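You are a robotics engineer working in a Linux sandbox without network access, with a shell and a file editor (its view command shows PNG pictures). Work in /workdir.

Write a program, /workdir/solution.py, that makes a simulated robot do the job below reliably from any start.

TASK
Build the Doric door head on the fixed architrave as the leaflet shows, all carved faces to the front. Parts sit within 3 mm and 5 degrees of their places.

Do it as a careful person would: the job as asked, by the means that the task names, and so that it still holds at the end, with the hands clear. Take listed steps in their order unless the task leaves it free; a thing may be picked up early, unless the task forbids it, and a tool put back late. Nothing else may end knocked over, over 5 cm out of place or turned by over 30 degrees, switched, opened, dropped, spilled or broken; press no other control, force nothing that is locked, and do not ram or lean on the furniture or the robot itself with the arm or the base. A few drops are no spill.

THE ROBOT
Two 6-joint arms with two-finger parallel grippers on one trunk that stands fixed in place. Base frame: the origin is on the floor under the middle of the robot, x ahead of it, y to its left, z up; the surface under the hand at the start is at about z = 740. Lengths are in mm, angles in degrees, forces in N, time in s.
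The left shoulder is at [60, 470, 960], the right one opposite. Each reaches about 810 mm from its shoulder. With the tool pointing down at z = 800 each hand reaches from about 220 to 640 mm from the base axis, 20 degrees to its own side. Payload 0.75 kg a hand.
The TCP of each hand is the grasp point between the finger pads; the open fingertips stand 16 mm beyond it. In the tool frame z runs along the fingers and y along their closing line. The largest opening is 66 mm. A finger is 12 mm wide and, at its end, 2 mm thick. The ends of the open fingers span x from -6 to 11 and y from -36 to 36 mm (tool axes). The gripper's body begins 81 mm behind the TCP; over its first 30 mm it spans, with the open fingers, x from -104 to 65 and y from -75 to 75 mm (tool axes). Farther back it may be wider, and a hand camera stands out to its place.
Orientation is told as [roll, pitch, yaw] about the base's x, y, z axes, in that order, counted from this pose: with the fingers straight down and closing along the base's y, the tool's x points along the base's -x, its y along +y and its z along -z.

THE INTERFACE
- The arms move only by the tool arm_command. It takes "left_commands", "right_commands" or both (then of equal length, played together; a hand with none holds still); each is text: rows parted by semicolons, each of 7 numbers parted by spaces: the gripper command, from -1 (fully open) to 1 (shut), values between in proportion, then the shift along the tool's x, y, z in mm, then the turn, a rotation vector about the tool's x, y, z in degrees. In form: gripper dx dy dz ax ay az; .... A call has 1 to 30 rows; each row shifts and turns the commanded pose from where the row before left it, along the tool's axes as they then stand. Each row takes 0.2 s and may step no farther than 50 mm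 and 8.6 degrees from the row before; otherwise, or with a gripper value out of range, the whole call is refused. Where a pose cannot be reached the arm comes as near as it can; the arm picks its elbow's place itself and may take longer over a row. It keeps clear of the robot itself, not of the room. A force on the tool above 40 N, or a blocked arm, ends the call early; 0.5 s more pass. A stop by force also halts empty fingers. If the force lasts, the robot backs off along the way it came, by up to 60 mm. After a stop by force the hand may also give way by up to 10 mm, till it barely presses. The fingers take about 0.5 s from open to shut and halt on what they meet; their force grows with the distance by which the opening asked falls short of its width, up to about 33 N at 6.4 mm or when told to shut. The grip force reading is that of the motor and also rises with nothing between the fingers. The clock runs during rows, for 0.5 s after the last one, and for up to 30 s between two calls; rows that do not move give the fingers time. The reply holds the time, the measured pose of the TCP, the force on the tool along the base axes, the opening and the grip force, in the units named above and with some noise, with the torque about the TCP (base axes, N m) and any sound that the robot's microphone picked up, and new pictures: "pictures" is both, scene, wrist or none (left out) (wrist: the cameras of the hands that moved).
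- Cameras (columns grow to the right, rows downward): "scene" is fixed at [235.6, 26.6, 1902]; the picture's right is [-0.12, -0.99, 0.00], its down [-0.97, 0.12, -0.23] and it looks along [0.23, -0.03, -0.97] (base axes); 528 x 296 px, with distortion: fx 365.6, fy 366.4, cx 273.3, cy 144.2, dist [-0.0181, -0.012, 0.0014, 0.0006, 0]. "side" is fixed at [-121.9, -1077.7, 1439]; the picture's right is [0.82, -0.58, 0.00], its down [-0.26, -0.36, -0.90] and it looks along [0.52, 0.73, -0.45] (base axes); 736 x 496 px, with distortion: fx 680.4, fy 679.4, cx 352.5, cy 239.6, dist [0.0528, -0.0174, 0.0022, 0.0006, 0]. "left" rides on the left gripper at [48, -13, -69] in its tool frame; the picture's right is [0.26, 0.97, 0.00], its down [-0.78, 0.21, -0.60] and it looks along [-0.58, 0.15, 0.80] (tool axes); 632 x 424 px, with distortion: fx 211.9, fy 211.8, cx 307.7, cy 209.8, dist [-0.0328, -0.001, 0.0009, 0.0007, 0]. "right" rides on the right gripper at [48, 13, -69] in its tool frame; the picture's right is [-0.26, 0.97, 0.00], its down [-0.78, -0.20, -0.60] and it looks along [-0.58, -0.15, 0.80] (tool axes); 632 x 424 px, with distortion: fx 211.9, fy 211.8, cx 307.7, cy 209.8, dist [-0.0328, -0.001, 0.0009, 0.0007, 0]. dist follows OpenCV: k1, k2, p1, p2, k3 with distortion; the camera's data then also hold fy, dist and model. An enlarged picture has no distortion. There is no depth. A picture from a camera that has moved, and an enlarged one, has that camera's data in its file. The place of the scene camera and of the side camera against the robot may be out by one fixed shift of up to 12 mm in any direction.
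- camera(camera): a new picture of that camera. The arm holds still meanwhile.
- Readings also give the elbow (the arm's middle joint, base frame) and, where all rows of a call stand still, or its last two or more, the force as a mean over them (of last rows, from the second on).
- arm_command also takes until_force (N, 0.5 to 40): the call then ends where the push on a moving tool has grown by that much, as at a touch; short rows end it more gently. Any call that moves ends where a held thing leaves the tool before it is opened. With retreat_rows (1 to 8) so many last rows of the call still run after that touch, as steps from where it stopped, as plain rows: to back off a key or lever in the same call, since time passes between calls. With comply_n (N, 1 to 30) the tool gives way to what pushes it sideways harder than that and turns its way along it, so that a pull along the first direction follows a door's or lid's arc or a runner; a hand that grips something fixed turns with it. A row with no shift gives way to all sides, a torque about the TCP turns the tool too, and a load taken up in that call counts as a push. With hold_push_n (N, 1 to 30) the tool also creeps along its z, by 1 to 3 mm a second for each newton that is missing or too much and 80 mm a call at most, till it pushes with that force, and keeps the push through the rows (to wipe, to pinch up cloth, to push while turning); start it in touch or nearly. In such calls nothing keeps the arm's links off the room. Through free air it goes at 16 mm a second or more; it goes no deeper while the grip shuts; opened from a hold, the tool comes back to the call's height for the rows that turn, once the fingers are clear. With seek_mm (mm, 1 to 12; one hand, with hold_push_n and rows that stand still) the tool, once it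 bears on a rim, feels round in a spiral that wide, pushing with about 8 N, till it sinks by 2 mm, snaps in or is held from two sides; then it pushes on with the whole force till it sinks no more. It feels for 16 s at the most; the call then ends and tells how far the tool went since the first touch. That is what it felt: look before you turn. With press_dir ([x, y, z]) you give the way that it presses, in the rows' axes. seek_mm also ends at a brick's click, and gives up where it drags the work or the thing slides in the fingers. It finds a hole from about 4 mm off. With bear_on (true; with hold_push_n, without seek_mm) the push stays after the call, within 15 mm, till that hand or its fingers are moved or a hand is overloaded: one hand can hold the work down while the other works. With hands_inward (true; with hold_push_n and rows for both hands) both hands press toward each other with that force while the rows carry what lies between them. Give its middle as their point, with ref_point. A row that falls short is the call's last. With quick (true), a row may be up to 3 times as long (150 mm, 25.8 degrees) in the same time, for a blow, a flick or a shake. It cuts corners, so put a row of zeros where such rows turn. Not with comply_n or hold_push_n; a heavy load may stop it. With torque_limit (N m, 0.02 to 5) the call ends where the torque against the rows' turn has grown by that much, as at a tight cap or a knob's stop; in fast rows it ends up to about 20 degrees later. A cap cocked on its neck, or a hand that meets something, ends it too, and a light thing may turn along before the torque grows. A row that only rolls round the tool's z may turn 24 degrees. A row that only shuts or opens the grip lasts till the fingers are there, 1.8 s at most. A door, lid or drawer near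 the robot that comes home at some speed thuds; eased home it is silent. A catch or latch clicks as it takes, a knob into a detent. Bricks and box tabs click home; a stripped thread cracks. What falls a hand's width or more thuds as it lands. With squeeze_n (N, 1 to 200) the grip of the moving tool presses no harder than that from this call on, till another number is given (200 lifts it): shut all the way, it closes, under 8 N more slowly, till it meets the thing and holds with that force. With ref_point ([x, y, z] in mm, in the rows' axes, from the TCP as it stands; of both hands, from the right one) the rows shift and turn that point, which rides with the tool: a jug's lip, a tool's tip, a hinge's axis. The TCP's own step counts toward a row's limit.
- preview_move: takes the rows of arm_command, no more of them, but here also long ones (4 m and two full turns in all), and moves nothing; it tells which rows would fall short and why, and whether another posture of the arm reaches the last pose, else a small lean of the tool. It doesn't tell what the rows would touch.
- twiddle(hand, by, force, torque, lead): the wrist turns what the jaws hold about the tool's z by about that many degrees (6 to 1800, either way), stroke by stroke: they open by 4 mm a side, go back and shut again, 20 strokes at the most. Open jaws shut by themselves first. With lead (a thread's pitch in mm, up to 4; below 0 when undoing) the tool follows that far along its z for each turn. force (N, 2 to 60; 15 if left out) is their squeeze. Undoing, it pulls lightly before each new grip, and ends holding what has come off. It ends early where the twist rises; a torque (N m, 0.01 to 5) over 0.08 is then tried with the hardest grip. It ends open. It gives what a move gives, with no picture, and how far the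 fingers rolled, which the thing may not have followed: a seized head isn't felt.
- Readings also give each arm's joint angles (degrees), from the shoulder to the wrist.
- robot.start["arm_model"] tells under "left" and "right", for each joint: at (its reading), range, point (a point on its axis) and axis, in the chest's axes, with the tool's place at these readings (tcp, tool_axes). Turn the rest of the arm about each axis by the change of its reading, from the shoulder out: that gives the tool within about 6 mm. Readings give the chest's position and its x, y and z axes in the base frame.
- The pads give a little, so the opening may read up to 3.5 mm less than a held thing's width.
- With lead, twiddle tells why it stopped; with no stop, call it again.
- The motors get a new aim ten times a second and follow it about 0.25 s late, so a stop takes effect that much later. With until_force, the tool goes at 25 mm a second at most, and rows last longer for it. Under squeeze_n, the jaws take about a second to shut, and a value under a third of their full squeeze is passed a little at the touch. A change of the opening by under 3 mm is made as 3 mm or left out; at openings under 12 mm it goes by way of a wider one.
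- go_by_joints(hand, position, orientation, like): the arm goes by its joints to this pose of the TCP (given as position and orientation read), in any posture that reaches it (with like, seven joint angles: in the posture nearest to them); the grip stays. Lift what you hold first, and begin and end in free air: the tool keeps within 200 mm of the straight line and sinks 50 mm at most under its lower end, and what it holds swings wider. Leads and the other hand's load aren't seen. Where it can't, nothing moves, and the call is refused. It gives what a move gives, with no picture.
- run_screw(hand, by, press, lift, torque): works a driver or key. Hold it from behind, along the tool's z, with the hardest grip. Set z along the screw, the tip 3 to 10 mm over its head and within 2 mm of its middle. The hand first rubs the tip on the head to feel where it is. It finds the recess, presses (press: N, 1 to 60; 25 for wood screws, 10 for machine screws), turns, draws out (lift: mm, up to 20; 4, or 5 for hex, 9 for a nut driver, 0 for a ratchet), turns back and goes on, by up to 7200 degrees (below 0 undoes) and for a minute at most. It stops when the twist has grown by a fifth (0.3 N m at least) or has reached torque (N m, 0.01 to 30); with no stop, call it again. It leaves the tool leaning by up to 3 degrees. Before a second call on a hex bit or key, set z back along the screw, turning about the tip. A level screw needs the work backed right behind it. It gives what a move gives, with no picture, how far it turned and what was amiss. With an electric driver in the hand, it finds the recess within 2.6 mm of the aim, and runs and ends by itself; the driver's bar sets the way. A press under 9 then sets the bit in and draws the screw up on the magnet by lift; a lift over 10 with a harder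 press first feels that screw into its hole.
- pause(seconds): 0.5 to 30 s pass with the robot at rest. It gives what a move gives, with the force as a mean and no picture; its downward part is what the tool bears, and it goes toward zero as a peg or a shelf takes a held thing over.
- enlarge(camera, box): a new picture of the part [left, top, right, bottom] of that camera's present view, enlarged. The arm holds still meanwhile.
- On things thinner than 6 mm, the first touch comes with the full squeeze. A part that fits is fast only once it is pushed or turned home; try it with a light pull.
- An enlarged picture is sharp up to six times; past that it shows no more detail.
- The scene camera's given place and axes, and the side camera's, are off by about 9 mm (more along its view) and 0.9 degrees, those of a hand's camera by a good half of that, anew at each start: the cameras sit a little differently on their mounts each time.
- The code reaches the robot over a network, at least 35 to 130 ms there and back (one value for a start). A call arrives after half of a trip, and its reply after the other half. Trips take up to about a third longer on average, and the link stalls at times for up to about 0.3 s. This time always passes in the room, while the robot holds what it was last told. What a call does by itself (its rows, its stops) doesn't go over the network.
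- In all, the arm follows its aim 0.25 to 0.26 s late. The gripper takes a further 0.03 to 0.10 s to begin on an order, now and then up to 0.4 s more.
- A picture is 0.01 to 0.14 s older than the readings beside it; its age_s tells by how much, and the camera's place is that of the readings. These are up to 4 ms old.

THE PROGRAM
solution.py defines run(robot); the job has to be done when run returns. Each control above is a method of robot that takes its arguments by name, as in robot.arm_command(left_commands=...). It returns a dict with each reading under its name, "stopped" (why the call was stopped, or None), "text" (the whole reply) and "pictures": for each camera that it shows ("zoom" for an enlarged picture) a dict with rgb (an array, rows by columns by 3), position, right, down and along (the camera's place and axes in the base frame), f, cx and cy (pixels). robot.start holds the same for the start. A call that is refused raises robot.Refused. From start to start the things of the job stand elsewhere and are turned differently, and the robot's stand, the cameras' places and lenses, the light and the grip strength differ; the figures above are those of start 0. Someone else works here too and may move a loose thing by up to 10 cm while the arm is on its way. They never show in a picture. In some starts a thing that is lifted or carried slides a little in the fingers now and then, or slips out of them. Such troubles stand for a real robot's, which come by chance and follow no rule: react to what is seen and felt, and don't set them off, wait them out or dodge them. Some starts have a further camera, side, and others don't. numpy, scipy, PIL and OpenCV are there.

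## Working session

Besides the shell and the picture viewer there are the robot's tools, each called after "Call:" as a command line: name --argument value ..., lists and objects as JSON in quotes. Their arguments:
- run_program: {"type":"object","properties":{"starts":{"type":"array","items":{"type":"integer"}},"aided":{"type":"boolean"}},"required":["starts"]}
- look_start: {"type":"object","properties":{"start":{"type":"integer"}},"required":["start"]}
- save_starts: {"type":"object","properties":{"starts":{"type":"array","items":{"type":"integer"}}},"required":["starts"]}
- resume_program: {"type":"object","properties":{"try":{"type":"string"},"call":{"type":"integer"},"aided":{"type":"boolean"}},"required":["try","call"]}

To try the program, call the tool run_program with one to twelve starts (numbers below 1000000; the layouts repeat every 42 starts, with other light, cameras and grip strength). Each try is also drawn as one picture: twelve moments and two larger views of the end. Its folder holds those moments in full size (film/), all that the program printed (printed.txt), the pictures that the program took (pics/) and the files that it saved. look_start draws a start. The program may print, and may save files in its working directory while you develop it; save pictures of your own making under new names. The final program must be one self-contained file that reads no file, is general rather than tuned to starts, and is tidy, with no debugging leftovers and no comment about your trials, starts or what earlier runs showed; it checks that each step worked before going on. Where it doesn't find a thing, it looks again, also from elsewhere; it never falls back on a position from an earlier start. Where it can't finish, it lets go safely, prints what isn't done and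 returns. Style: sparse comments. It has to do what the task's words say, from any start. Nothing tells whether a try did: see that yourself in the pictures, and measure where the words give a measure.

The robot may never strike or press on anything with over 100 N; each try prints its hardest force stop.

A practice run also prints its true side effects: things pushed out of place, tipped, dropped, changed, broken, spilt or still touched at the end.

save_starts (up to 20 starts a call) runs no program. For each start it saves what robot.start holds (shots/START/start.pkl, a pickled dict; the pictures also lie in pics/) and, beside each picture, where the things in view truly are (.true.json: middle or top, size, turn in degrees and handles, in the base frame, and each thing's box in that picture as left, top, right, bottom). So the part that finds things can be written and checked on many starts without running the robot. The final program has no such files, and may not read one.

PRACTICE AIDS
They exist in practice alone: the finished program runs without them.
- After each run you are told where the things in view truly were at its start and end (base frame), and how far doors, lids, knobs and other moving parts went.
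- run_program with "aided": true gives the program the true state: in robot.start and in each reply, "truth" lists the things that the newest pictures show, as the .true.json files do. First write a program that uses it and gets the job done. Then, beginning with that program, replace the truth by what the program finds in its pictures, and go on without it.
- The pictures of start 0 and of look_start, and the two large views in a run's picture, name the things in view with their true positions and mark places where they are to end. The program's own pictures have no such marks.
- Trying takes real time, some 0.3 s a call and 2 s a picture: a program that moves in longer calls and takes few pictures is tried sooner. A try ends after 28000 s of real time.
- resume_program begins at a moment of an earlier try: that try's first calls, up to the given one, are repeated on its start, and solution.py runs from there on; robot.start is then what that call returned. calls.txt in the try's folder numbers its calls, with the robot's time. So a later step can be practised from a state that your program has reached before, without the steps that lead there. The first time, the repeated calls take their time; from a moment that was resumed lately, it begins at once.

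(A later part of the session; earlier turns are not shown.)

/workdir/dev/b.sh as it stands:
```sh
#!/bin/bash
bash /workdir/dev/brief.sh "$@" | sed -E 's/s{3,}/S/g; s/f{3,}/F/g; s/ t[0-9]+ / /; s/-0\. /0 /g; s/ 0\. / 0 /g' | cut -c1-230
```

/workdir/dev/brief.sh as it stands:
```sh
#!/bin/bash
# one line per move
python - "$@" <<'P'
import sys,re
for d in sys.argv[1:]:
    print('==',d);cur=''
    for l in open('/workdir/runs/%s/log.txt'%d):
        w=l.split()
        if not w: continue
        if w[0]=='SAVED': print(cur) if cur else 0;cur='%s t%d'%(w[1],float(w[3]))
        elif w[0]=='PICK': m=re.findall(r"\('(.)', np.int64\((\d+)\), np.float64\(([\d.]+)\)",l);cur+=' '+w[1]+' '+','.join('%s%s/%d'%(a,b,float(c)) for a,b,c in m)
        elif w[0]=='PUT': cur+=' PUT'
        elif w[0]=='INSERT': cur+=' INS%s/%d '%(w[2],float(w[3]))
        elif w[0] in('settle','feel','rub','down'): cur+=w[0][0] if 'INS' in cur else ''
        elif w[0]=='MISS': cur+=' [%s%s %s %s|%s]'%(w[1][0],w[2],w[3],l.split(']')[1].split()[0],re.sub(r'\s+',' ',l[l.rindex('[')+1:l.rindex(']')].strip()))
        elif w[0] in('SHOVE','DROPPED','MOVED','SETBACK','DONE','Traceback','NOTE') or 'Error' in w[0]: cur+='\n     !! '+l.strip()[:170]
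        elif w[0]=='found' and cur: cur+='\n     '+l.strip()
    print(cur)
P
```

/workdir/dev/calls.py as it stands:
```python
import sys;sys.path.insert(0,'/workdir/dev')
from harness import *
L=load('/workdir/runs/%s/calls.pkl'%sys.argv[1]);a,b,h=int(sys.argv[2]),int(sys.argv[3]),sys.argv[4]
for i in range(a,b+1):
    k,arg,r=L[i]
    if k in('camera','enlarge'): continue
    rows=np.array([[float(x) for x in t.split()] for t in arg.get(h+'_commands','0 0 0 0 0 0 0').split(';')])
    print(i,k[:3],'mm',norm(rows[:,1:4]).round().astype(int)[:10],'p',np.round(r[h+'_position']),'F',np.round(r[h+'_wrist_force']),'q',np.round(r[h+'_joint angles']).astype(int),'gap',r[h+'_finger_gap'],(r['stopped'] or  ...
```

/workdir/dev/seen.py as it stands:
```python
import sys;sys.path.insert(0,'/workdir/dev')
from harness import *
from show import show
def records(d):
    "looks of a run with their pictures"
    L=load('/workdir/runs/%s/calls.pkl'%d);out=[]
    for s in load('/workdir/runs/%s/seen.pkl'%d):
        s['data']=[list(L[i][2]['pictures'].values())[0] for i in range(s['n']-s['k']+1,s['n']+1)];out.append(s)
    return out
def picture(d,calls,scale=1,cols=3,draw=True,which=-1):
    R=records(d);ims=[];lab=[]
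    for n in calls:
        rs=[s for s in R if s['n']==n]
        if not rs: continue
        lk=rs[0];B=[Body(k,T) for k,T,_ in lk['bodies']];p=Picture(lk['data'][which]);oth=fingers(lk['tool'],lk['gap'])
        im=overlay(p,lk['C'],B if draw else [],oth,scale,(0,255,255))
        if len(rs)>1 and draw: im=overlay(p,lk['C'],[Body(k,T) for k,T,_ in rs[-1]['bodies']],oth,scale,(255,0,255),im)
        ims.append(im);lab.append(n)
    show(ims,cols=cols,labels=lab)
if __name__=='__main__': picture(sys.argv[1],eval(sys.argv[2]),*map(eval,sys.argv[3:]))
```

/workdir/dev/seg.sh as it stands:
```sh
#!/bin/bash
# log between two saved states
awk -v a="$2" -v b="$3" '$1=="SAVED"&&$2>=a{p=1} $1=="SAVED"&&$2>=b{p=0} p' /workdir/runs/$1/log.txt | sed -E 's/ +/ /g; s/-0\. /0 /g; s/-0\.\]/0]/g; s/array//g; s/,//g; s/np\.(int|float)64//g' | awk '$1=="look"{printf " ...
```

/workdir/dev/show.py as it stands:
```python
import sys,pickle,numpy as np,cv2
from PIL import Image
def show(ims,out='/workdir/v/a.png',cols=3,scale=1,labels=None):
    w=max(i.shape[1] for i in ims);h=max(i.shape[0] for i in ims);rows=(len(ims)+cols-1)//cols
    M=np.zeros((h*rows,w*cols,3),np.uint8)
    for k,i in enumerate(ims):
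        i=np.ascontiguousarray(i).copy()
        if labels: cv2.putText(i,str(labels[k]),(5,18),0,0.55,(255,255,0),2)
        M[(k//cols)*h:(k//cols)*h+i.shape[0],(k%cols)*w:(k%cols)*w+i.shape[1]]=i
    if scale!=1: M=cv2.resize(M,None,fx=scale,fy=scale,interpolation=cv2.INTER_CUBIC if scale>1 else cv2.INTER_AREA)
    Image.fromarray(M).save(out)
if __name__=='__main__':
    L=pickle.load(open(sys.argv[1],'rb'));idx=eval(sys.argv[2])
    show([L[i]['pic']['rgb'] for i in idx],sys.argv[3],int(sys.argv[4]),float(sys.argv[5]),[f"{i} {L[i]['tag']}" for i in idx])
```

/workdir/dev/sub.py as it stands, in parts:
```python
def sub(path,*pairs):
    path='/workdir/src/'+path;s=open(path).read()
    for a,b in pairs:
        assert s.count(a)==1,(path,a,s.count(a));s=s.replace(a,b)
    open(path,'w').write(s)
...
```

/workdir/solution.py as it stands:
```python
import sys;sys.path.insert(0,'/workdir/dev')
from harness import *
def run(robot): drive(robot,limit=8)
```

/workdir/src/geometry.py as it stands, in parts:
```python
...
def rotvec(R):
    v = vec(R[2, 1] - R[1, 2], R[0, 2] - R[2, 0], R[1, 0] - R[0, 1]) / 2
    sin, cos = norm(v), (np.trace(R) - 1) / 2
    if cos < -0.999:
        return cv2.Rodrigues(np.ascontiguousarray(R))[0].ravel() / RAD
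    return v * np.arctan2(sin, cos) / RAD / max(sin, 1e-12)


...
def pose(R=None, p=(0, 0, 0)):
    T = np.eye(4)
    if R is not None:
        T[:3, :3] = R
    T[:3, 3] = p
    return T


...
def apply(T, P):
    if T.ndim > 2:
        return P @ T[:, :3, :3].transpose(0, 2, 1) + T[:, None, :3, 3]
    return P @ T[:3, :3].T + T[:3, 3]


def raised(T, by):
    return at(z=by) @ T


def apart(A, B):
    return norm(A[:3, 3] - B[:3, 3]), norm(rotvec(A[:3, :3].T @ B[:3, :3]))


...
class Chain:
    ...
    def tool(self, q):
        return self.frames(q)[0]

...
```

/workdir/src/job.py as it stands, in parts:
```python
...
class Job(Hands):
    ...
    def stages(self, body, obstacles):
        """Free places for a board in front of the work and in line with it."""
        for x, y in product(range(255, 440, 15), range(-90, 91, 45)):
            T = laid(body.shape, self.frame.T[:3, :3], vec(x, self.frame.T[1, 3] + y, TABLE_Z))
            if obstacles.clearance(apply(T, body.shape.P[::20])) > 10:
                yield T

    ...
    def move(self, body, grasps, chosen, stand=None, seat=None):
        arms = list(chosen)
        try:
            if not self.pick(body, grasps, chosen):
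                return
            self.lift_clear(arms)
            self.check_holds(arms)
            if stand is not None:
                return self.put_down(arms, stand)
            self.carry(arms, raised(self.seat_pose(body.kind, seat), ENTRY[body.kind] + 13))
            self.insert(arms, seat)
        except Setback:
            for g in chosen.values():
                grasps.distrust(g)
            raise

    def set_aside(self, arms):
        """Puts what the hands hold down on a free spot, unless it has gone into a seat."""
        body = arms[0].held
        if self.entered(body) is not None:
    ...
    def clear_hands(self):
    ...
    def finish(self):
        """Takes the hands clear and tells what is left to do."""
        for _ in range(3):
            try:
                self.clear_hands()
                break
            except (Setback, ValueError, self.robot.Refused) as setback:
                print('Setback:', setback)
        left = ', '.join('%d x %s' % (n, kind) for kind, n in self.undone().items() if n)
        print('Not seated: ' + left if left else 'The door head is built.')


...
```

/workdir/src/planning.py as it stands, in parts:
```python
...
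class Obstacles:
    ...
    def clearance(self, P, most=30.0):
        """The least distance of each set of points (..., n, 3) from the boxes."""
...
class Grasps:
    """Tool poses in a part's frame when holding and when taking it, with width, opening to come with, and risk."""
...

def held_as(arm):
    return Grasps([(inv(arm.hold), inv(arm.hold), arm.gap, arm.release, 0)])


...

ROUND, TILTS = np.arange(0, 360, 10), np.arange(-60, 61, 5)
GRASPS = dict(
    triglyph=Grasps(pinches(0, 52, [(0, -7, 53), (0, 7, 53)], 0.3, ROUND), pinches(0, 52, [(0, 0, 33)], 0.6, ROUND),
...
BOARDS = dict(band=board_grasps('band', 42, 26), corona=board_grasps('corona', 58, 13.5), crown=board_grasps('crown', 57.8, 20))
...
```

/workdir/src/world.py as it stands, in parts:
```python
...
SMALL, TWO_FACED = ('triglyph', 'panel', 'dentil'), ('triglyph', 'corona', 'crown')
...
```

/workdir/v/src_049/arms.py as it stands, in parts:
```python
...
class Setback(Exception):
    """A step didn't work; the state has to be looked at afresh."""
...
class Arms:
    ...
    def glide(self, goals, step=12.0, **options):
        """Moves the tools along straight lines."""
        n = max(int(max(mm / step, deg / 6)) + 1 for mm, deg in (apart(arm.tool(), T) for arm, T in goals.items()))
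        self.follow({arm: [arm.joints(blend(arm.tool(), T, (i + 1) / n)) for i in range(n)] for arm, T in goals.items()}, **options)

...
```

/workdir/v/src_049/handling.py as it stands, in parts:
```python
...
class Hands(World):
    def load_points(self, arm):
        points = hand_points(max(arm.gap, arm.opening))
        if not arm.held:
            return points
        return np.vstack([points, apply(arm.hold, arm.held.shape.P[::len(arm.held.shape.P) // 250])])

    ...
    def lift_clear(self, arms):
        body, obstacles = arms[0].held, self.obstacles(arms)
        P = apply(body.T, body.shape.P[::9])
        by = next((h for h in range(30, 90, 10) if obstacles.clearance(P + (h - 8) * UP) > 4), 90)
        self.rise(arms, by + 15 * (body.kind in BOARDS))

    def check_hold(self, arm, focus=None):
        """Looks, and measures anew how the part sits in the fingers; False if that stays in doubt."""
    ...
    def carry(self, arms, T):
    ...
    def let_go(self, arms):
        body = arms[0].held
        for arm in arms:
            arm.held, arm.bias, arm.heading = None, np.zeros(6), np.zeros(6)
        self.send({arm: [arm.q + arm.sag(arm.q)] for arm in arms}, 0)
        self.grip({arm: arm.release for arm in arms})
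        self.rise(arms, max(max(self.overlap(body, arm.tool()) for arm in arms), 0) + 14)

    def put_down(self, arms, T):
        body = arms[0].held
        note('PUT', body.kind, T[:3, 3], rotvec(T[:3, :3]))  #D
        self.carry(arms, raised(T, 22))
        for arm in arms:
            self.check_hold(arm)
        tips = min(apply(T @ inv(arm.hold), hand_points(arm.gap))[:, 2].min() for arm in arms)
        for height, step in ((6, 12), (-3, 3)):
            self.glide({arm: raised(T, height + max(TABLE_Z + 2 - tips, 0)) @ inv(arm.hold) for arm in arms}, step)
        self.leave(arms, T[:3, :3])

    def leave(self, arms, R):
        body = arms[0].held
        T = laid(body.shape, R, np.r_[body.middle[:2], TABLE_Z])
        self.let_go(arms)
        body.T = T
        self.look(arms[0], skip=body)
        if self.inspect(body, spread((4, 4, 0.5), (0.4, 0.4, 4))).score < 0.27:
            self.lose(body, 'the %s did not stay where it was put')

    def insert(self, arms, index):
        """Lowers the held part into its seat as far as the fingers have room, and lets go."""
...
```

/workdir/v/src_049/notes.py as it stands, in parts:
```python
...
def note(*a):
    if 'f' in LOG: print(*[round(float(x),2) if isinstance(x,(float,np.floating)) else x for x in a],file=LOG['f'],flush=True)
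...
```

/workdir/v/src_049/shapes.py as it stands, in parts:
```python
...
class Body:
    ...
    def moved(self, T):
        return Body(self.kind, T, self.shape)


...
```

```bash
cd /workdir && cat src/arms.py && sed -n 1,80p src/geometry.py
```

```text
from vision import *
from notes import *


# ---------------------------------------------------------------- the arms: calibration and control

PAD = vec(2, 0, 8)


class Setback(Exception):
    """A step didn't work; the state has to be looked at afresh."""


class Arm:
    """One arm. Its true tool pose is base * chain(readings + offsets), learnt from what its camera sees."""
    OPEN = 66.0
    FRICTION = vec(0.13, 0.84, 0.32, 0.18, 0.12, 0.11)
    # joint offsets, camera mount, base, and joint errors that hold only near one posture
    DOUBT = np.r_[1.2, 1.2, 1.2, 2, 2, 2.5, [5] * 3, [0.5] * 3, 16, 16, 2, 0.3, 0.3, 1, 0.05, 0.08, 0.1, 0.12, 0.12, 0.12]

    def __init__(self, name, start):
        self.name, self.side = name, 1 if name == 'left' else -1
        self.chain = Chain(vec(*start['arm_model'][name]['point'][1]) + np.round(start['chest position']))
        self.x, self.cov = np.zeros(24), np.diag(self.DOUBT ** 2)
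        self.opening, self.known_aim, self.parked, self.calibrated = self.OPEN, False, False, False
        self.held = self.hold = self.taken = self.release = None
        self.q = self.aim = None
        self.read(start)
        self.lens = inv(self.chain.tool(self.q)) @ camera_pose(start['pictures'][name])
        self.aim, self.bias, self.heading = self.q.copy(), np.zeros(6), np.zeros(6)

    def read(self, reply):
        roll, pitch, yaw = reply[self.name + '_orientation']
        q = self.chain.joints(pose(rz(yaw) @ ry(pitch) @ rx(roll) @ DOWN, reply[self.name + '_position']))
        if self.q is not None:
            self.forget(np.exp(-(np.abs(q - self.q).max() / 25) ** 2))
        self.q, self.gap, self.angles = q, reply[self.name + '_finger_gap'], reply[self.name + '_joint angles']

    def forget(self, keep):
        scale = np.r_[np.ones(18), np.full(6, keep)]
        self.x, self.cov = self.x * scale, self.cov * np.outer(scale, scale) + np.diag((1 - scale ** 2) * self.DOUBT ** 2)

    def base(self):
        return nudge(np.eye(4), self.x[12:18], self.chain.shoulder)

    def tool(self, q=None):
        return self.base() @ self.chain.tool((self.q if q is None else q) + self.x[:6] + self.x[18:])

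    def joints(self, T):
        return self.chain.joints(inv(self.base()) @ T) - self.x[:6] - self.x[18:]

    def mount(self):
        return nudge(self.lens, self.x[6:12], self.lens[:3, 3])

    def expect(self, q):
        """The camera's pose at these readings, its covariance and its slope against the calibration."""
        T = self.tool(q)
        C = T @ self.mount()
        J = self.chain.jacobian(q + self.x[:6], apply(inv(self.base()), C[:3, 3]))
        base = np.eye(6)
        base[:3, 3:] = np.cross(np.eye(3), C[:3, 3] - self.chain.shoulder).T * RAD
        H = np.hstack([J, np.kron(np.eye(2), T[:3, :3]), base, J])
        return C, H @ self.cov @ H.T + spread(0.15, 0.05), H

    def learn(self, q, seen, seen_cov):
        C, S, H = self.expect(q)
        gain = self.cov @ H.T @ np.linalg.inv(S)
        change = gain @ offset(seen, C, C[:3, 3])
        self.x = self.x + change
        self.cov = self.cov - gain @ (S - seen_cov) @ gain.T + np.diag((0.04 * change) ** 2 + (0.002 * self.DOUBT) ** 2)

    def sag(self, q):
        _, points, _ = self.chain.frames(q)
        elbow, wrist = norm((points[2:4] - points[0])[:, :2])
        return vec(0, -0.0013 * elbow - 0.0018 * wrist, -0.0017 * (wrist - elbow), 0, 0, 0)

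    def lead(self, path):
        """The aims that draw the joints along a path against their friction."""
        aims, last = [], self.q.copy()
        for q in path:
            moves = np.abs(q - last) > 0.02
            self.heading = np.where(moves, np.sign(q - last), self.heading)
            last = np.where(moves, q, last)
            aims.append(q + self.bias + self.sag(q) + self.heading * self.FRICTION)
        return aims

    def note_lag(self, share):
        """Whatever a joint trails its aim by, beyond its sag and friction, is put down to bias."""
        self.bias = self.bias + share * (self.aim - self.q - self.sag(self.q) - self.heading * self.FRICTION - self.bias)

    def correction(self, error, about, weights):
        """Joint changes for a small error; joints that would have to turn round are left out where they can be."""
        J, e = weights @ self.chain.jacobian(self.q, about), weights @ error
        best = (e @ e, np.zeros(6))
        for used in product((0, 1), repeat=6):
            A = J * used
            d = np.linalg.solve(A.T @ A + 0.3 * np.eye(6), A.T @ e)
            slop = (0.03 + 0.15 * self.FRICTION * (d * self.heading < 0)) * norm(A, 0)
            cost = norm(A @ d - e) ** 2 + slop @ slop
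            if cost < best[0]:
                best = (cost, d)
        return best[1]

    def rows(self, aims):
        rows, T = [], self.chain.tool(self.aim)
        for aim in aims:
            step = inv(T) @ self.chain.tool(aim)
            T = T @ step
            rows.append(' '.join('%.4f' % v for v in (1 - 2 * self.opening / self.OPEN, *step[:3, 3], *rotvec(step[:3, :3]))))
        return ';'.join(rows)


class Arms:
    def __init__(self, robot):
        self.robot = robot
        self.both = [Arm(name, robot.start) for name in ('left', 'right')]

    def read(self, reply):
        for arm in self.both:
            arm.read(reply)
            if arm.held:
                arm.held.T = arm.tool() @ arm.hold
        return reply

    def take_aim(self, arm):
        """Makes the robot's commanded pose a known one again; for free air only."""
        if not arm.known_aim:
            aim = arm.q + arm.sag(arm.q)
            T = arm.chain.tool(aim)
            R = T[:3, :3] @ DOWN
            turns = vec(np.arctan2(R[2, 1], R[2, 2]), -np.arcsin(R[2, 0]), np.arctan2(R[1, 0], R[0, 0])) / RAD
            try:
                self.read(self.robot.go_by_joints(hand=arm.name, position=T[:3, 3].tolist(), orientation=turns.tolist(),
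                                                  like=list(arm.angles)))
            except self.robot.Refused:
                return
            arm.aim, arm.bias, arm.heading, arm.known_aim = aim, np.zeros(6), np.zeros(6), True

    def send(self, aims, rest=1, **options):
        """Plays equally long lists of joint aims, cut into rows that the robot takes."""
        paths = {arm: [arm.aim] for arm in aims}
        for step in zip(*aims.values()):
            n = 1
            for (arm, path), aim in zip(paths.items(), step):
                mm, deg = apart(arm.chain.tool(path[-1]), arm.chain.tool(aim))
                n = max(n, int(max(mm / 44, deg / 7.8, np.abs(aim - path[-1]).max() / 12)) + 1)
            for path, aim in zip(paths.values(), step):
                path += list(np.linspace(path[-1], aim, n + 1)[1:])
        paths = {arm: path[1:] + path[-1:] * rest for arm, path in paths.items()}
        for i in range(0, max(map(len, paths.values())), 30):
            rows = {arm.name + '_commands': arm.rows(path[i:i + 30]) for arm, path in paths.items()}
            reply = self.read(self.robot.arm_command(**rows, **options))
            for arm, path in paths.items():
                arm.aim = path[i:i + 30][-1]
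            if reply['stopped']:
                for arm in paths:
                    arm.aim, arm.bias, arm.known_aim = arm.q + arm.sag(arm.q), np.zeros(6), False
                raise Setback('a move was stopped: %s' % reply['stopped'])
            if any(arm.held and arm.gap < 12 for arm in paths):
                raise Setback('a part has slipped out')

    def follow(self, paths, rest=1, learn=1.0):
        self.send({arm: arm.lead(path) for arm, path in paths.items()}, rest)
        for arm in paths:
            arm.note_lag(learn)

    def glide(self, goals, step=12.0, **options):
        """Moves the tools along straight lines."""
        n = max(int(max(mm / step, deg / 6)) + 1 for mm, deg in (apart(arm.tool(), T) for arm, T in goals.items()))
        self.follow({arm: [arm.joints(blend(arm.tool(), T, (i + 1) / n)) for i in range(n)] for arm, T in goals.items()}, **options)

    def settle(self, goals, slack, turn, axes=None, points=None, tries=4):
        """Brings the tools to their goals within `slack` mm along the axes.

        Tells by how many times that it missed; infinite if something is in the way.
        """
        for attempt in range(tries + 1):
            paths, worst = {}, 0
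            for arm, T in goals.items():
                weights = np.kron(np.eye(2), (T[:3, :3] if axes is None else axes).T) / np.r_[slack, [turn] * 3][:, None]
                about = apply(arm.tool(), points[arm] if points else PAD)
                error = offset(T, arm.tool(), about)
                note('   settle', arm.name[0], error, np.abs(weights @ error).max())  #D
                if attempt and norm(error[:3]) > 8:
                    return np.inf
                worst = max(worst, np.abs(weights @ error).max())
                if np.abs(weights @ error).max() > 1:
                    paths[arm] = [arm.q + 0.85 * arm.correction(error, about, weights)]
            if not paths or attempt == tries:
                return worst
            self.follow(paths)

    def grip(self, openings, wait=2):
        for arm, mm in openings.items():
            arm.opening = float(np.clip(mm, 0, arm.OPEN))
        self.send({arm: [arm.aim] for arm in openings}, wait)
from collections import Counter
from itertools import product

import cv2
import numpy as np
from scipy.spatial import ConvexHull, cKDTree

RAD = np.pi / 180
DOWN = np.diag([-1.0, 1.0, -1.0])
UP = np.array([0.0, 0.0, 1.0])
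TABLE_Z = 740.0


# ---------------------------------------------------------------- poses (4 x 4, mm and degrees)

def vec(*a):
    return np.array(a, float)


def lattice(xs, ys, zs):
    return np.array(list(product(xs, ys, zs)), float)


def norm(v, axis=-1):
    return np.linalg.norm(v, axis=axis)


def unit(v):
    return v / norm(v)[..., None]


def rot(v):
    return cv2.Rodrigues(np.asarray(v, float) * RAD)[0]


def rotvec(R):
    v = vec(R[2, 1] - R[1, 2], R[0, 2] - R[2, 0], R[1, 0] - R[0, 1]) / 2
    sin, cos = norm(v), (np.trace(R) - 1) / 2
    if cos < -0.999:
        return cv2.Rodrigues(np.ascontiguousarray(R))[0].ravel() / RAD
    return v * np.arctan2(sin, cos) / RAD / max(sin, 1e-12)


def rx(deg):
    return rot((deg, 0, 0))


def ry(deg):
    return rot((0, deg, 0))


def rz(deg):
    return rot((0, 0, deg))


def pose(R=None, p=(0, 0, 0)):
    T = np.eye(4)
    if R is not None:
        T[:3, :3] = R
    T[:3, 3] = p
    return T


def at(x=0.0, y=0.0, z=0.0):
    return pose(None, (x, y, z))


def inv(T):
    return pose(T[:3, :3].T, -T[:3, :3].T @ T[:3, 3])


def apply(T, P):
    if T.ndim > 2:
        return P @ T[:, :3, :3].transpose(0, 2, 1) + T[:, None, :3, 3]
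    return P @ T[:3, :3].T + T[:3, 3]


def raised(T, by):
    return at(z=by) @ T
```

```bash
cd /workdir && bash dev/b.sh 057_start59; grep -n -i "stop" runs/057_start59/printed.txt | head; grep -n -i "force" runs/057_start59/calls.txt | head -5 | cut -c1-300
```

```text
== 057_start59
50 dentil l29/28 PUT
67 triglyph r223/40 INS3/0 Sffd [t3 0.45 0.45|0.2 -0.2 0 0 -0.1 -0.5]
94 triglyph r7/52 INS2/0 ssffd [t2 0.52 0.52|-0.1 -0.1 0.2 0.1 -0.1 0.3]
117 triglyph r289/40 PUT
133 triglyph l7/52 INS0/0 SFd [t0 0.5 0.5|-0.1 -0.5 -0.2 -0.1 -0.2 -0.5]
161 triglyph r289/40 PUT
177 triglyph l9/52 INS1/0 SFd [t1 0.51 0.51|-0.1 -0.1 0 -0.1 -0.1 -0.4]
208 panel r169/33 INS2/10 Sffd [p2 0.49 0.49|0.3 -1.3 1.2 -0.6 -0.1 -0.2]
236 panel r239/33 INS1/36 SFd [p1 0.54 0.54|0.6 -0.7 0.9 -0.4 -0.5 0.3]
266 panel r779/33 PUT
284 panel l198/33 INS0/20 SFd [p0 0.39 0.45|0.4 1.1 1.5 0.5 0.4 -0.2]
315 [p0 0.44 0.45|2.4 -0.2 0.6 -0.3 -2.4 0.2] [p2 0.57 0.54|1.1 -0.8 0.1 0.6 -0.4 -1.6] [p1 0.52 0.55|1.3 0.1 0.5 0.4 -1.3 0.6]
323 band l158/42 PUT
     !! SETBACK 332 in row 3 (left hand): the force on the tool passed its limit at 40 N (the readings are from after the stop); t PUT
363 band l16/42,r185/42 INS0/0 SFrd [b0 0.52 0.52|0.2 0.5 0.6 0.1 -1. 0.2] [b0 0.56 0.58|0.7 1.1 -0.5 0.2 -0.2 0.2]
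409 dentil l33/28 INS1/0 SFd [d1 0.35 0.39|-2.2 0 3.2 0.5 0.8 -0.3] [d1 0.38 0.39|0.6 0.1 0.1 0.2 -1.1 -0.2]
439 dentil r33/28 INS6/0 SFrd [d6 0.43 0.47|0.2 -0.3 -1.1 -0.1 -0.1 0.2]
471 dentil r31/28 INS7/0 ssffd [d7 0.39 0.44|0.4 0 -0.4 0 -0.4 -0.5]
491 dentil r35/28 INS5/0 SFdd [d5 0.35 0.47|0.1 0 -1.5 0 -0.1 -0.3]
514 dentil l31/28 INS0/0 Sffd [d0 0.3 0.4|-0.1 -0.2 -1.8 -0.7 1. 0.4]
539 dentil r43/28 INS4/0 ssFd [d4 0.36 0.41|0.4 0.3 -1.1 0.3 3.8 -0.6]
561 dentil l39/28 INS2/0 Sffd [d2 0.31 0.37|1.2 -0.2 -1.6 -0.4 -0.4 0.]
586 dentil r47/28 INS3/0 SFd [d3 0.4 0.44|0.1 -0.5 -1.1 0.1 1.6 -0.1]
616 [d0 0.32 0.34|1. 0.2 -0.3 0.3 -1.4 -0.5] [d2 0.32 0.31|0.4 0.1 0.1 0.1 -1.4 0.1] [d1 0.36 0.36|-0.1 0 -0.2 -0.1 -0.9 0.7] [d3 0.36 0.36|0.3 0 -0.1 0.1 -0.6 0.3] [d6 0.39 0.42|-0.1 -0.1 -0.7 0.3 1.1 -0.5] [d7 0.4 0.41|0.5 -0.3 
624 corona l170/58 PUT
645 corona l16/58,r183/58 INS0/0 SFd [c0 0.51 0.53|-0.6 0.7 0.6 0.1 0.2 0.1] [c0 0.57 0.57|0.9 0.1 -0.2 0.1 0 0.2]
688 crown l172/57 PUT
709 crown l16/57,r183/57 INS0/0 SFd [c0 0.39 0.45|0.6 2.1 2. 0.1 0.3 0.1] [c0 0.56 0.6|1.5 0.1 0.3 0.1 0 0.1] [c0 0.46 0.46|-2.9 0.1 0.1 0.1 -0.9 0.5] [c0 0.56 0.6|-2.9 1.9 0.1 0 -0.5 0.1]
     !! DONE {'triglyph': 0, 'panel': 0, 'band': 0, 'dentil': 0, 'corona': 0, 'crown': 0}
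765 t1225
1:Setback: a move was stopped: stopped in row 3 (left hand): the force on the tool passed its limit at 40 N (the readings are from after the stop); the commanded pose is now the measured one
```

```bash
cd /workdir && bash dev/seg.sh 057_start59 323 345 | cut -c1-260; python dev/calls.py 057_start59 323 345 left | cut -c1-220
```

```text
SAVED 323 t 537.4 real 340.68 cpu 57.31
PLAN band [2.4 inf] [1. 1.]
PICK band [731.5 234.4 762.5] [('l' (158) (42.0) ([ 0. 0. 26.]) ([ 0.6 -0.1 -0.8]))]
L1.21/0.52 #327  refit band 0.62 179 [ 0.5 -0.8 0. 0.1 -0.1 -0.1]
 settle l [ 0.1 1.4 0.7 0 -0.2 0.1] 0.93
 gaps [41.7]
L0.79/0.53 #331  refit band 0.56 155 [-0.5 0.8 -0.8 -0.2 -1.2 -0.3]
PUT band [285. 5.6 740. ] [ 0. 0. -88.8]
SETBACK 332 in row 3 (left hand): the force on the tool passed its limit at 40 N (the readings are from after the stop); t
L0.76/0.54 #334  refit band 0.52 154 [ 1.2 0.2 -0.5 0.1 -2.9 -0.2]
PUT band [ 285. -129.4 740. ] [ 0. 0. -88.8]
L1.07/0.52 #341  refit band 0.64 155 [0 0.9 0.2 0.2 0.4 0.3]
L0.76/0.53 #347  refit band 0.68 189 [-1.7 0.4 0.1 -0.1 0 0.3]
 stays triglyph 1 0.47 106.0
 stays triglyph 2 0.42 110.0
 stays triglyph 3 0.47 106.0
 stays triglyph 0 0.43 128.0
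 stays panel 2 0.49 79.0
 stays panel 1 0.4 77.0
 stays panel 0 0.48 76.0
 still corona 0.76 0.05 0.13
 still band 0.73 0.21 0.08
 still crown 0.42 0.03 0.04
 still dentil 0.36 0.18 0.15
 still dentil 0.38 0.16 0.39
 still dentil 0.37 0.04 0.12
 still dentil 0.33 0.29 0.88
 still dentil 0.35 0.11 0.19
 still dentil 0.34 0.32 0.44
 still dentil 0.36 0.32 0.16
 still dentil 0.33 0.2 0.94
325 arm mm [0] p [ 60. 244. 939.] F [-0. -4. -1.] q [ 90 -20   0 134   0  66   0] gap 45.4 
326 arm mm [15 16 16 24 31 37 39 39 39 40] p [723. 252. 815.] F [ 4. -1.  2.] q [ 21  59   0  50 -18  32  28] gap 54.3 
328 arm mm [4 9 8 8 8 0] p [726. 248. 775.] F [-13.   5.   4.] q [ 21  64   0  48 -19  30  29] gap 54.3 
329 arm mm [0 0 0] p [727. 247. 776.] F [3. 0. 2.] q [ 21  64   0  48 -20  29  30] gap 41.7 
330 arm mm [20  3  3  3  3  3  3  3  3  3] p [718. 249. 782.] F [ 16.  -6. -17.] q [ 21  63   0  48 -17  33  28] gap 41.7 
332 arm mm [3 4 4 4 4 4 4 8 3 3] p [717. 250. 780.] F [-9.  3. -1.] q [ 21  63   0  48 -17  33  28] gap 41.7 stopped in row 3 
333 arm mm [11  3  3  3  3  3  3  3  3  8] p [714. 251. 810.] F [ 2. -1. -8.] q [ 21  59   0  49 -15  38  25] gap 41.7 
335 go_ mm [0] p [713. 252. 809.] F [ 8. -4. -3.] q [ 21  59   0  49 -15  38  25] gap 41.7 
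336 arm mm [12  4  4  4  4  4  4  4  4  4] p [694. 247. 903.] F [10. -4. -6.] q [ 22  49   0  50 -12  48  21] gap 41.7 
337 arm mm [4 4 4 4 4 4 4 4 4 4] p [631. 166. 958.] F [16. -9. -2.] q [30 39  0 58 -7 49 13] gap 41.7 
338 arm mm [5 5 5 5 6 6 6 6 6 6] p [531.  35. 952.] F [ 0. -0. -2.] q [42 38  0 61  1 46 -1] gap 41.7 
339 arm mm [ 5  5  5  5  6  5  5  5  5 20] p [388. -65. 956.] F [  9. -12.  -2.] q [ 56  34   0  66  12  45 -19] gap 41.7 
340 arm mm [7 7 7 7 7 7 7 7 7 8] p [ 275. -100.  797.] F [ 1. -1.  0.] q [ 65  45   0  80  33  25 -49] gap 41.7 
342 arm mm [7 9 0] p [ 277. -101.  780.] F [-3.  6.  2.] q [ 65  47   0  80  36  23 -53] gap 41.7 
343 arm mm [2 2 2 2 0] p [ 278. -103.  773.] F [-4.  8.  5.] q [ 65  48   0  80  37  21 -54] gap 41.7 
344 arm mm [8] p [ 278. -103.  773.] F [ 1. -2. -2.] q [ 65  48   0  80  37  21 -54] gap 41.7 
345 arm mm [0 0 0] p [ 277. -103.  773.] F [ 3. -6. -1.] q [ 65  48   0  80  38  21 -55] gap 53.8 
```

```bash
cd /workdir && cp -r src v/src_057 && cat > /tmp/e.py <<'EOF'
import sys; sys.path.insert(0,'dev')
from sub import *
sub('planning.py',
('''def held_as(arm):
    return Grasps([(inv(arm.hold), inv(arm.hold), arm.gap, arm.release, 0)])
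''','''def held_as(arm, swings=(0,)):
    """The present grasp, as it would be with the part swung about the pads by so many degrees."""
    tools = [inv(arm.hold) @ pose(ry(swing), PAD) @ at(*-PAD) for swing in swings]
    return Grasps([(T, T, arm.gap, arm.release, abs(swing)) for T, swing in zip(tools, swings)])
'''),
('''ROUND, TILTS = np.arange(0, 360, 10), np.arange(-60, 61, 5)
''','''ROUND, TILTS, SWINGS = np.arange(0, 360, 10), np.arange(-60, 61, 5), (0, -12, 12, -24, 24, -36, 36, -48, 48)
'''))
sub('handling.py',
('''    def put_down(self, arms, T):
        body = arms[0].held
        note('PUT', body.kind, T[:3, 3], rotvec(T[:3, :3]))  #D
        self.carry(arms, raised(T, 22))
        for arm in arms:
            self.check_hold(arm)
''','''    def allow_swing(self, arm, T):
        """Where a small part hangs too askew to be set down square, the table is to turn it in the fingers; tells by how much."""
        swings = SWINGS if arm.held.kind in SMALL else (0,)
        grasps = held_as(arm, swings)
        g = grasps.costs(arm, arm.held.moved(raised(T, 20)), self.obstacles([arm]), 0, 0).argmin()
        arm.hold = inv(grasps.T[g])
        note('  swing', swings[g])  #D
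        return abs(swings[g])

    def put_down(self, arms, T):
        body = arms[0].held
        note('PUT', body.kind, T[:3, 3], rotvec(T[:3, :3]))  #D
        self.carry(arms, raised(T, 22 + self.allow_swing(arms[0], T) / 2))
        for arm in arms:
            self.check_hold(arm)
            self.allow_swing(arm, T)
'''),
('''    def leave(self, arms, R):
''','''    def put_down_here(self, arms):
        """Lowers what the hands hold straight down on to whatever is under it."""
        P, obstacles = np.vstack([apply(arm.tool(), self.load_points(arm)) for arm in arms]), self.obstacles(arms)
        by = next(h for h in range(0, 2000, 2) if min(obstacles.clearance(P - h * UP), P[:, 2].min() - h - TABLE_Z) < 2)
        self.glide({arm: raised(arm.tool(), -by) for arm in arms}, 6, learn=0)
        arms[0].held.doubtful = True
        self.let_go(arms)

    def leave(self, arms, R):
'''))
sub('job.py',
('''        self.lift_clear(arms)
        for arm in arms:
            self.check_hold(arm)
        obstacles, grasps = self.obstacles(arms), [held_as(arm) for arm in arms]
        stands = list(self.stands(body, [body.lie], obstacles))
        if body.kind in BOARDS:
            stands += list(self.stages(body, obstacles))
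        for drop in (0, 8, 20):
            costs = [sum(g.costs(arm, body.moved(raised(T, drop)), obstacles, 30, 0)[0] for arm, g in zip(arms, grasps))
                     + apart(T, body.T)[1] / 30 + apart(T, body.T)[0] / 200 for T in stands]
            if np.isfinite(costs).any():
                return self.put_down(arms, stands[np.argmin(costs)])
        raise Setback('there is no place for the %s' % body.kind)
''','''        obstacles, P = self.obstacles(arms), apply(body.T, body.shape.P[::9])
        if min(obstacles.clearance(P), P[:, 2].min() - TABLE_Z) < 25:
            self.lift_clear(arms)
        for arm in arms:
            self.check_hold(arm)
        ways = [([body.lie], (0,))] if body.kind in BOARDS else [([body.lie], (0,)), (RESTS[:1], SWINGS), (RESTS, SWINGS)]
        for rests, swings in ways:
            stands, grasps = list(self.stands(body, rests, obstacles)), [held_as(arm, swings) for arm in arms]
            if body.kind in BOARDS:
                stands += list(self.stages(body, obstacles))
            for drop in (0, 8, 20):
                costs = [sum(g.costs(arm, body.moved(raised(T, drop)), obstacles, 30, 0).min() for arm, g in zip(arms, grasps))
                         + apart(T, body.T)[1] / 30 + apart(T, body.T)[0] / 200 for T in stands]
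                if np.isfinite(costs).any():
                    return self.put_down(arms, stands[np.argmin(costs)])
        raise Setback('there is no place for the %s' % body.kind)
'''),
('''        for _ in range(3):
            try:
                self.clear_hands()
''','''        for attempt in range(4):
            try:
                holders = [arm for arm in self.both if arm.held]
                if holders and attempt:
                    self.put_down_here(holders)
                self.clear_hands()
'''))
EOF
python /tmp/e.py && cat dev/drv.sh && ls runs/057_start153/*.pkl | tail -15 && cat dev/harness.py
```

```text
#!/bin/bash
# writes a dev driver; argument: extra arguments of drive
printf "import sys;sys.path.insert(0,'/workdir/dev')\nfrom harness import *\ndef run(robot): drive(robot$1)\n" > /workdir/solution.py
runs/057_start153/calls.pkl
runs/057_start153/seen.pkl
runs/057_start153/state124.pkl
runs/057_start153/state155.pkl
runs/057_start153/state172.pkl
runs/057_start153/state204.pkl
runs/057_start153/state236.pkl
runs/057_start153/state271.pkl
runs/057_start153/state48.pkl
runs/057_start153/state63.pkl
runs/057_start153/state91.pkl
import sys,os,time,traceback;sys.path.insert(0,'/workdir/dev')
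from spy import *
import notes
from job import *
from draw import overlay
class Stop(Exception): pass
def start(robot,spy=True,base=0,until=None,limit=99):
    r=Spy(robot) if spy else robot;notes.LOG['f']=open('log.txt','w');n=[0];f=open('seen.pkl','wb')
    def keep(tag,pics,C=None,bodies=None,extra=None):
        if tag=='state':
            save(pics,r,base)
            if until and until(pics): raise Stop
            return
        if tag=='setback':
            note('SETBACK',r.n+base,str(pics).replace('a move was stopped: stopped ','')[:110]);n[0]+=1
            if not isinstance(pics,Setback): note(traceback.format_exc())
            if n[0]>=limit: raise Stop
            return
        if tag=='survey': cv2.imwrite('survey%d.jpg'%r.n,overlay(pics,C,bodies)[...,::-1]);return
        d=dict(tag=tag,n=r.n,k=len(pics),C=C,bodies=[(b.kind,b.T.copy(),b.seat) for b in bodies])
        if tag=='look': d.update(arm=extra.name,tool=extra.tool(),gap=extra.gap,q=extra.q,x=extra.x,held=bodies.index(extra.held) if extra.held else None);notes.note('   #',r.n)
        pickle.dump(d,f);f.flush()
    notes.LOG['keep']=keep
    return r
def save(J,r,base=0):
    J.robot=None;s=J.__dict__.pop('sight',None);pickle.dump(J,open('state%d.pkl'%(r.n+base),'wb'));J.robot=r;J.sight=s;note('SAVED',r.n+base,'t',r.t,'real',r.real,'cpu',time.process_time())
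def restore(path,r):
    J=pickle.load(open(path,'rb'));J.robot=r
    for b in J.bodies: b.shape=SHAPES[b.kind];b.__dict__.setdefault('doubtful',False)
    if 'eye' not in J.__dict__:
        first=pickle.load(open(os.path.dirname(path)+'/calls.pkl','rb'))[2]
        if 'scene' in first['pictures']: J.eye=vec(*first['pictures']['scene']['position'])
    for k,v in Job(R0).__dict__.items(): J.__dict__.setdefault(k,v)
    for a in J.both: a.calibrated=True
    return J
class R0: start=pickle.load(open('/workdir/shots/0/start.pkl','rb'))
def drive(robot,state=None,limit=14,until=None,before=None):
    base=int(state.split('state')[-1][:-4]) if state else 0;r=start(robot,True,base,until,limit)
    J=restore('/workdir/runs/'+state,r) if state else Job(r)
    try:
        if before: before(J)
        J.work();J.finish();note('DONE',J.undone())
    except Stop: note('DONE stopped')
    except Exception: note(traceback.format_exc())
    save(J,r,base)
def dropper(p,seed=0,kinds=None,lo=0.1):
    "practice only: lets carried parts fall, to exercise the recovery"
    def before(J):
        import random
        R=random.Random(seed+int(abs(J.robot.start['left_position'][0])*10));cls=type(J);carry=cls.carry;follow=cls.follow;S={}
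        def my_carry(self,arms,T):
            S['on']=arms if R.random()<p and (not kinds or arms[0].held.kind in kinds) else None
            try: return carry(self,arms,T)
            finally: S['on']=None
        def my_follow(self,paths,rest=1,learn=1.0):
            arms=S.get('on')
            if not arms or rest!=2 or arms[0] not in paths: return follow(self,paths,rest,learn)
            S['on']=None;n=len(paths[arms[0]]);k=max(1,int(R.uniform(lo,1.05)*n));arm=R.choice(arms)
            follow(self,{a:P[:k] for a,P in paths.items()},0)
            body=arm.held;note('DROPPED',body.kind,body.middle,k,n)
            held={a:a.held for a in self.both}
            for a in self.both: a.held=None
            self.grip({arm:66},3);self.grip({arm:0},1)
            for a in self.both: a.held=held[a]
            raise Setback('test drop')
        cls.carry=my_carry;cls.follow=my_follow
    return before
```

```bash
cd /workdir && bash dev/drv.sh ",'057_start153/state271.pkl',limit=8,before=lambda J:J.take_stock(),until=lambda J:J.undone()['panel']==0" && cat solution.py
```

```text
import sys;sys.path.insert(0,'/workdir/dev')
from harness import *
def run(robot): drive(robot,'057_start153/state271.pkl',limit=8,before=lambda J:J.take_stock(),until=lambda J:J.undone()['panel']==0)
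```

Call:
resume_program --try "057_start153" --call 271

```text
start 153: the program ran to its end; ended at 453 s after 9 calls; force stops 0; side effects: none; picture: runs/058_start153/film.png
truly, at the start (base frame, mm): grooved triglyph middle [326.0, -206.0, 779.0], turned -56.0 degrees; grooved triglyph middle [357.0, -357.0, 779.0], turned -108.0 degrees; grooved triglyph middle [500.0, -311.0, 779.0], turned -128.0 degrees; grooved triglyph middle [510.0, -449.0, 779.0], turned -57.0 degrees; rosette panel middle [610.0, -327.0, 773.0], turned -91.0 degrees; rosette panel middle [621.0, -448.0, 773.0], turned -92.0 degrees; rosette panel middle [705.0, -401.0, 773.0], turned -103.0 degrees; slotted dentil band middle [718.0, 225.0, 762.0], turned -3.0 degrees; dovetailed dentil middle [366.0, 171.0, 751.0], turned -89.0 degrees; dovetailed dentil middle [385.0, 111.0, 751.0], turned -106.0 degrees; dovetailed dentil middle [383.0, 33.0, 751.0], turned -96.0 degrees; dovetailed dentil middle [402.0, -45.0, 751.0], turned -76.0 degrees; dovetailed dentil middle [490.0, -57.0, 751.0], turned -108.0 degrees; dovetailed dentil middle [507.0, -155.0, 751.0], turned -51.0 degrees; dovetailed dentil middle [404.0, -174.0, 751.0], turned -74.0 degrees; dovetailed dentil middle [451.0, -117.0, 751.0], turned -71.0 degrees
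truly, at the end (base frame, mm): grooved triglyph middle [570.0, 151.0, 837.0], turned -90.0 degrees; grooved triglyph middle [570.0, 37.0, 837.0], turned -90.0 degrees; grooved triglyph middle [570.0, -77.0, 837.0], turned -90.0 degrees; grooved triglyph middle [570.0, -191.0, 837.0], turned -90.0 degrees; rosette panel middle [571.0, -135.0, 831.0], turned -90.0 degrees; rosette panel middle [424.0, 26.0, 756.0], turned -94.0 degrees; rosette panel middle [705.0, -401.0, 773.0], turned -103.0 degrees; slotted dentil band middle [718.0, 225.0, 762.0], turned -3.0 degrees; dovetailed dentil middle [366.0, 171.0, 751.0], turned -89.0 degrees; dovetailed dentil middle [385.0, 111.0, 751.0], turned -106.0 degrees; dovetailed dentil middle [339.0, 39.0, 751.0], turned -43.0 degrees; dovetailed dentil middle [402.0, -45.0, 751.0], turned -76.0 degrees; dovetailed dentil middle [490.0, -57.0, 751.0], turned -108.0 degrees; dovetailed dentil middle [465.0, -169.0, 751.0], turned -29.0 degrees; dovetailed dentil middle [404.0, -174.0, 751.0], turned -74.0 degrees; dovetailed dentil middle [451.0, -117.0, 751.0], turned -71.0 degrees
```

```bash
cd /workdir && cat runs/058_start153/log.txt | cut -c1-200; cat runs/058_start153/printed.txt; python dev/seen.py 058_start153 "[1,2,3,4,5,6,7,8,9]" 1 2
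```

```text
  look r blur 0.55 score 0.48 15 [-0.  0.  0.  0. -0.  0.] []
   # 1
  refit panel 0.41 275 [-0.  0.  0.  0.  0.  0.]
  refit panel 0.41 275 [-0.  0.  0.  0.  0.  0.]
PUT panel [449.4 100.  740. ] [  0.   0. -90.]
  swing 36
  look r blur 1.13 score 0.39 498 [ 0.1 -0.2 -0.3  0.   0.1 -0. ] []
   # 3
  refit panel 0.12 227 [-0.2  3.3  0.3  3.5  0.8  0.7]
  refit panel 0.47 275 [  0.1 -21.    5.6 -36.1   0.4   1.6]
  swing 36
  look r blur 0.53 score 0.46 456 [ 0.1  0.1  0.   0.   0.  -0. ] []
   # 9
  refit panel 0.11 204 [-0.8 -2.4 -0.2  0.   0.  -0.1]
Traceback (most recent call last):
  File "/workdir/dev/harness.py", line 41, in drive
    if before: before(J)
               ~~~~~~^^^
  File "solution.py", line 3, in <lambda>
    def run(robot): drive(robot,'057_start153/state271.pkl',limit=8,before=lambda J:J.take_stock(),until=lambda J:J.undone()['panel']==0)
                                                                                    ~~~~~~~~~~~~^^
  File "/workdir/src/job.py", line 252, in take_stock
    self.clear_hands()
    ~~~~~~~~~~~~~~~~^^
  File "/workdir/src/job.py", line 243, in clear_hands
    self.set_aside(holders)
    ~~~~~~~~~~~~~~^^^^^^^^^
  File "/workdir/src/job.py", line 231, in set_aside
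    return self.put_down(arms, stands[np.argmin(costs)])
           ~~~~~~~~~~~~~^^^^^^^^^^^^^^^^^^^^^^^^^^^^^^^^
  File "/workdir/src/handling.py", line 222, in put_down
    self.leave(arms, T[:3, :3])
    ~~~~~~~~~~^^^^^^^^^^^^^^^^^
  File "/workdir/src/handling.py", line 239, in leave
    self.lose(body, 'the %s did not stay where it was put')
    ~~~~~~~~~^^^^^^^^^^^^^^^^^^^^^^^^^^^^^^^^^^^^^^^^^^^^^^
  File "/workdir/src/handling.py", line 90, in lose
    raise Setback(why % body.kind)
arms.Setback: the panel did not stay where it was put

SAVED 280 t 452.7 real 9.68 cpu 4.66
```

View /workdir/v/a.png

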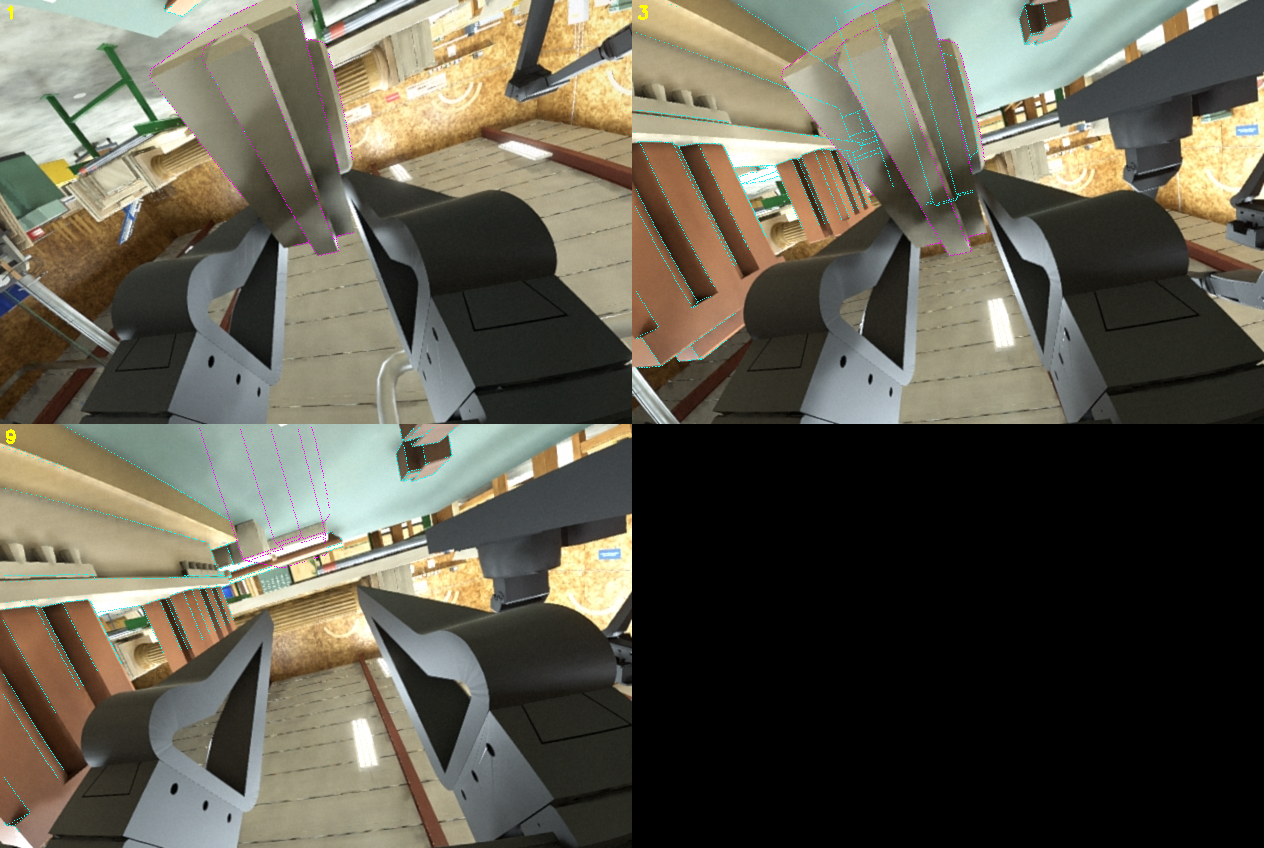

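```bash
cd /workdir && python dev/calls.py 058_start153 1 9 right | cut -c1-220
```

```text
2 arm mm [36 16 22 26 27 28 31 36 35 27] p [464.  70. 850.] F [2. 0. 1.] q [  41   56    0   63   84   46 -109] gap 27.3 
4 arm mm [ 8 12 11  0] p [463.  74. 819.] F [-8. -7.  4.] q [  41   61    0   61   87   46 -113] gap 27.3 
5 arm mm [2 4 2 2 2 0] p [465.  77. 818.] F [-6. -6. 10.] q [  41   62    0   60   89   46 -114] gap 27.3 
6 arm mm [19] p [465.  77. 818.] F [-0. -0.  0.] q [  41   62    0   60   89   46 -114] gap 27.3 
7 arm mm [0 0 0] p [465.  76. 817.] F [-0.  0. -0.] q [  41   62    0   60   88   46 -114] gap 45.4 
8 arm mm [14  8  8  0  0] p [465.  77. 836.] F [ 9.  8. -7.] q [  41   60    0   60   86   46 -112] gap 45.4 
```

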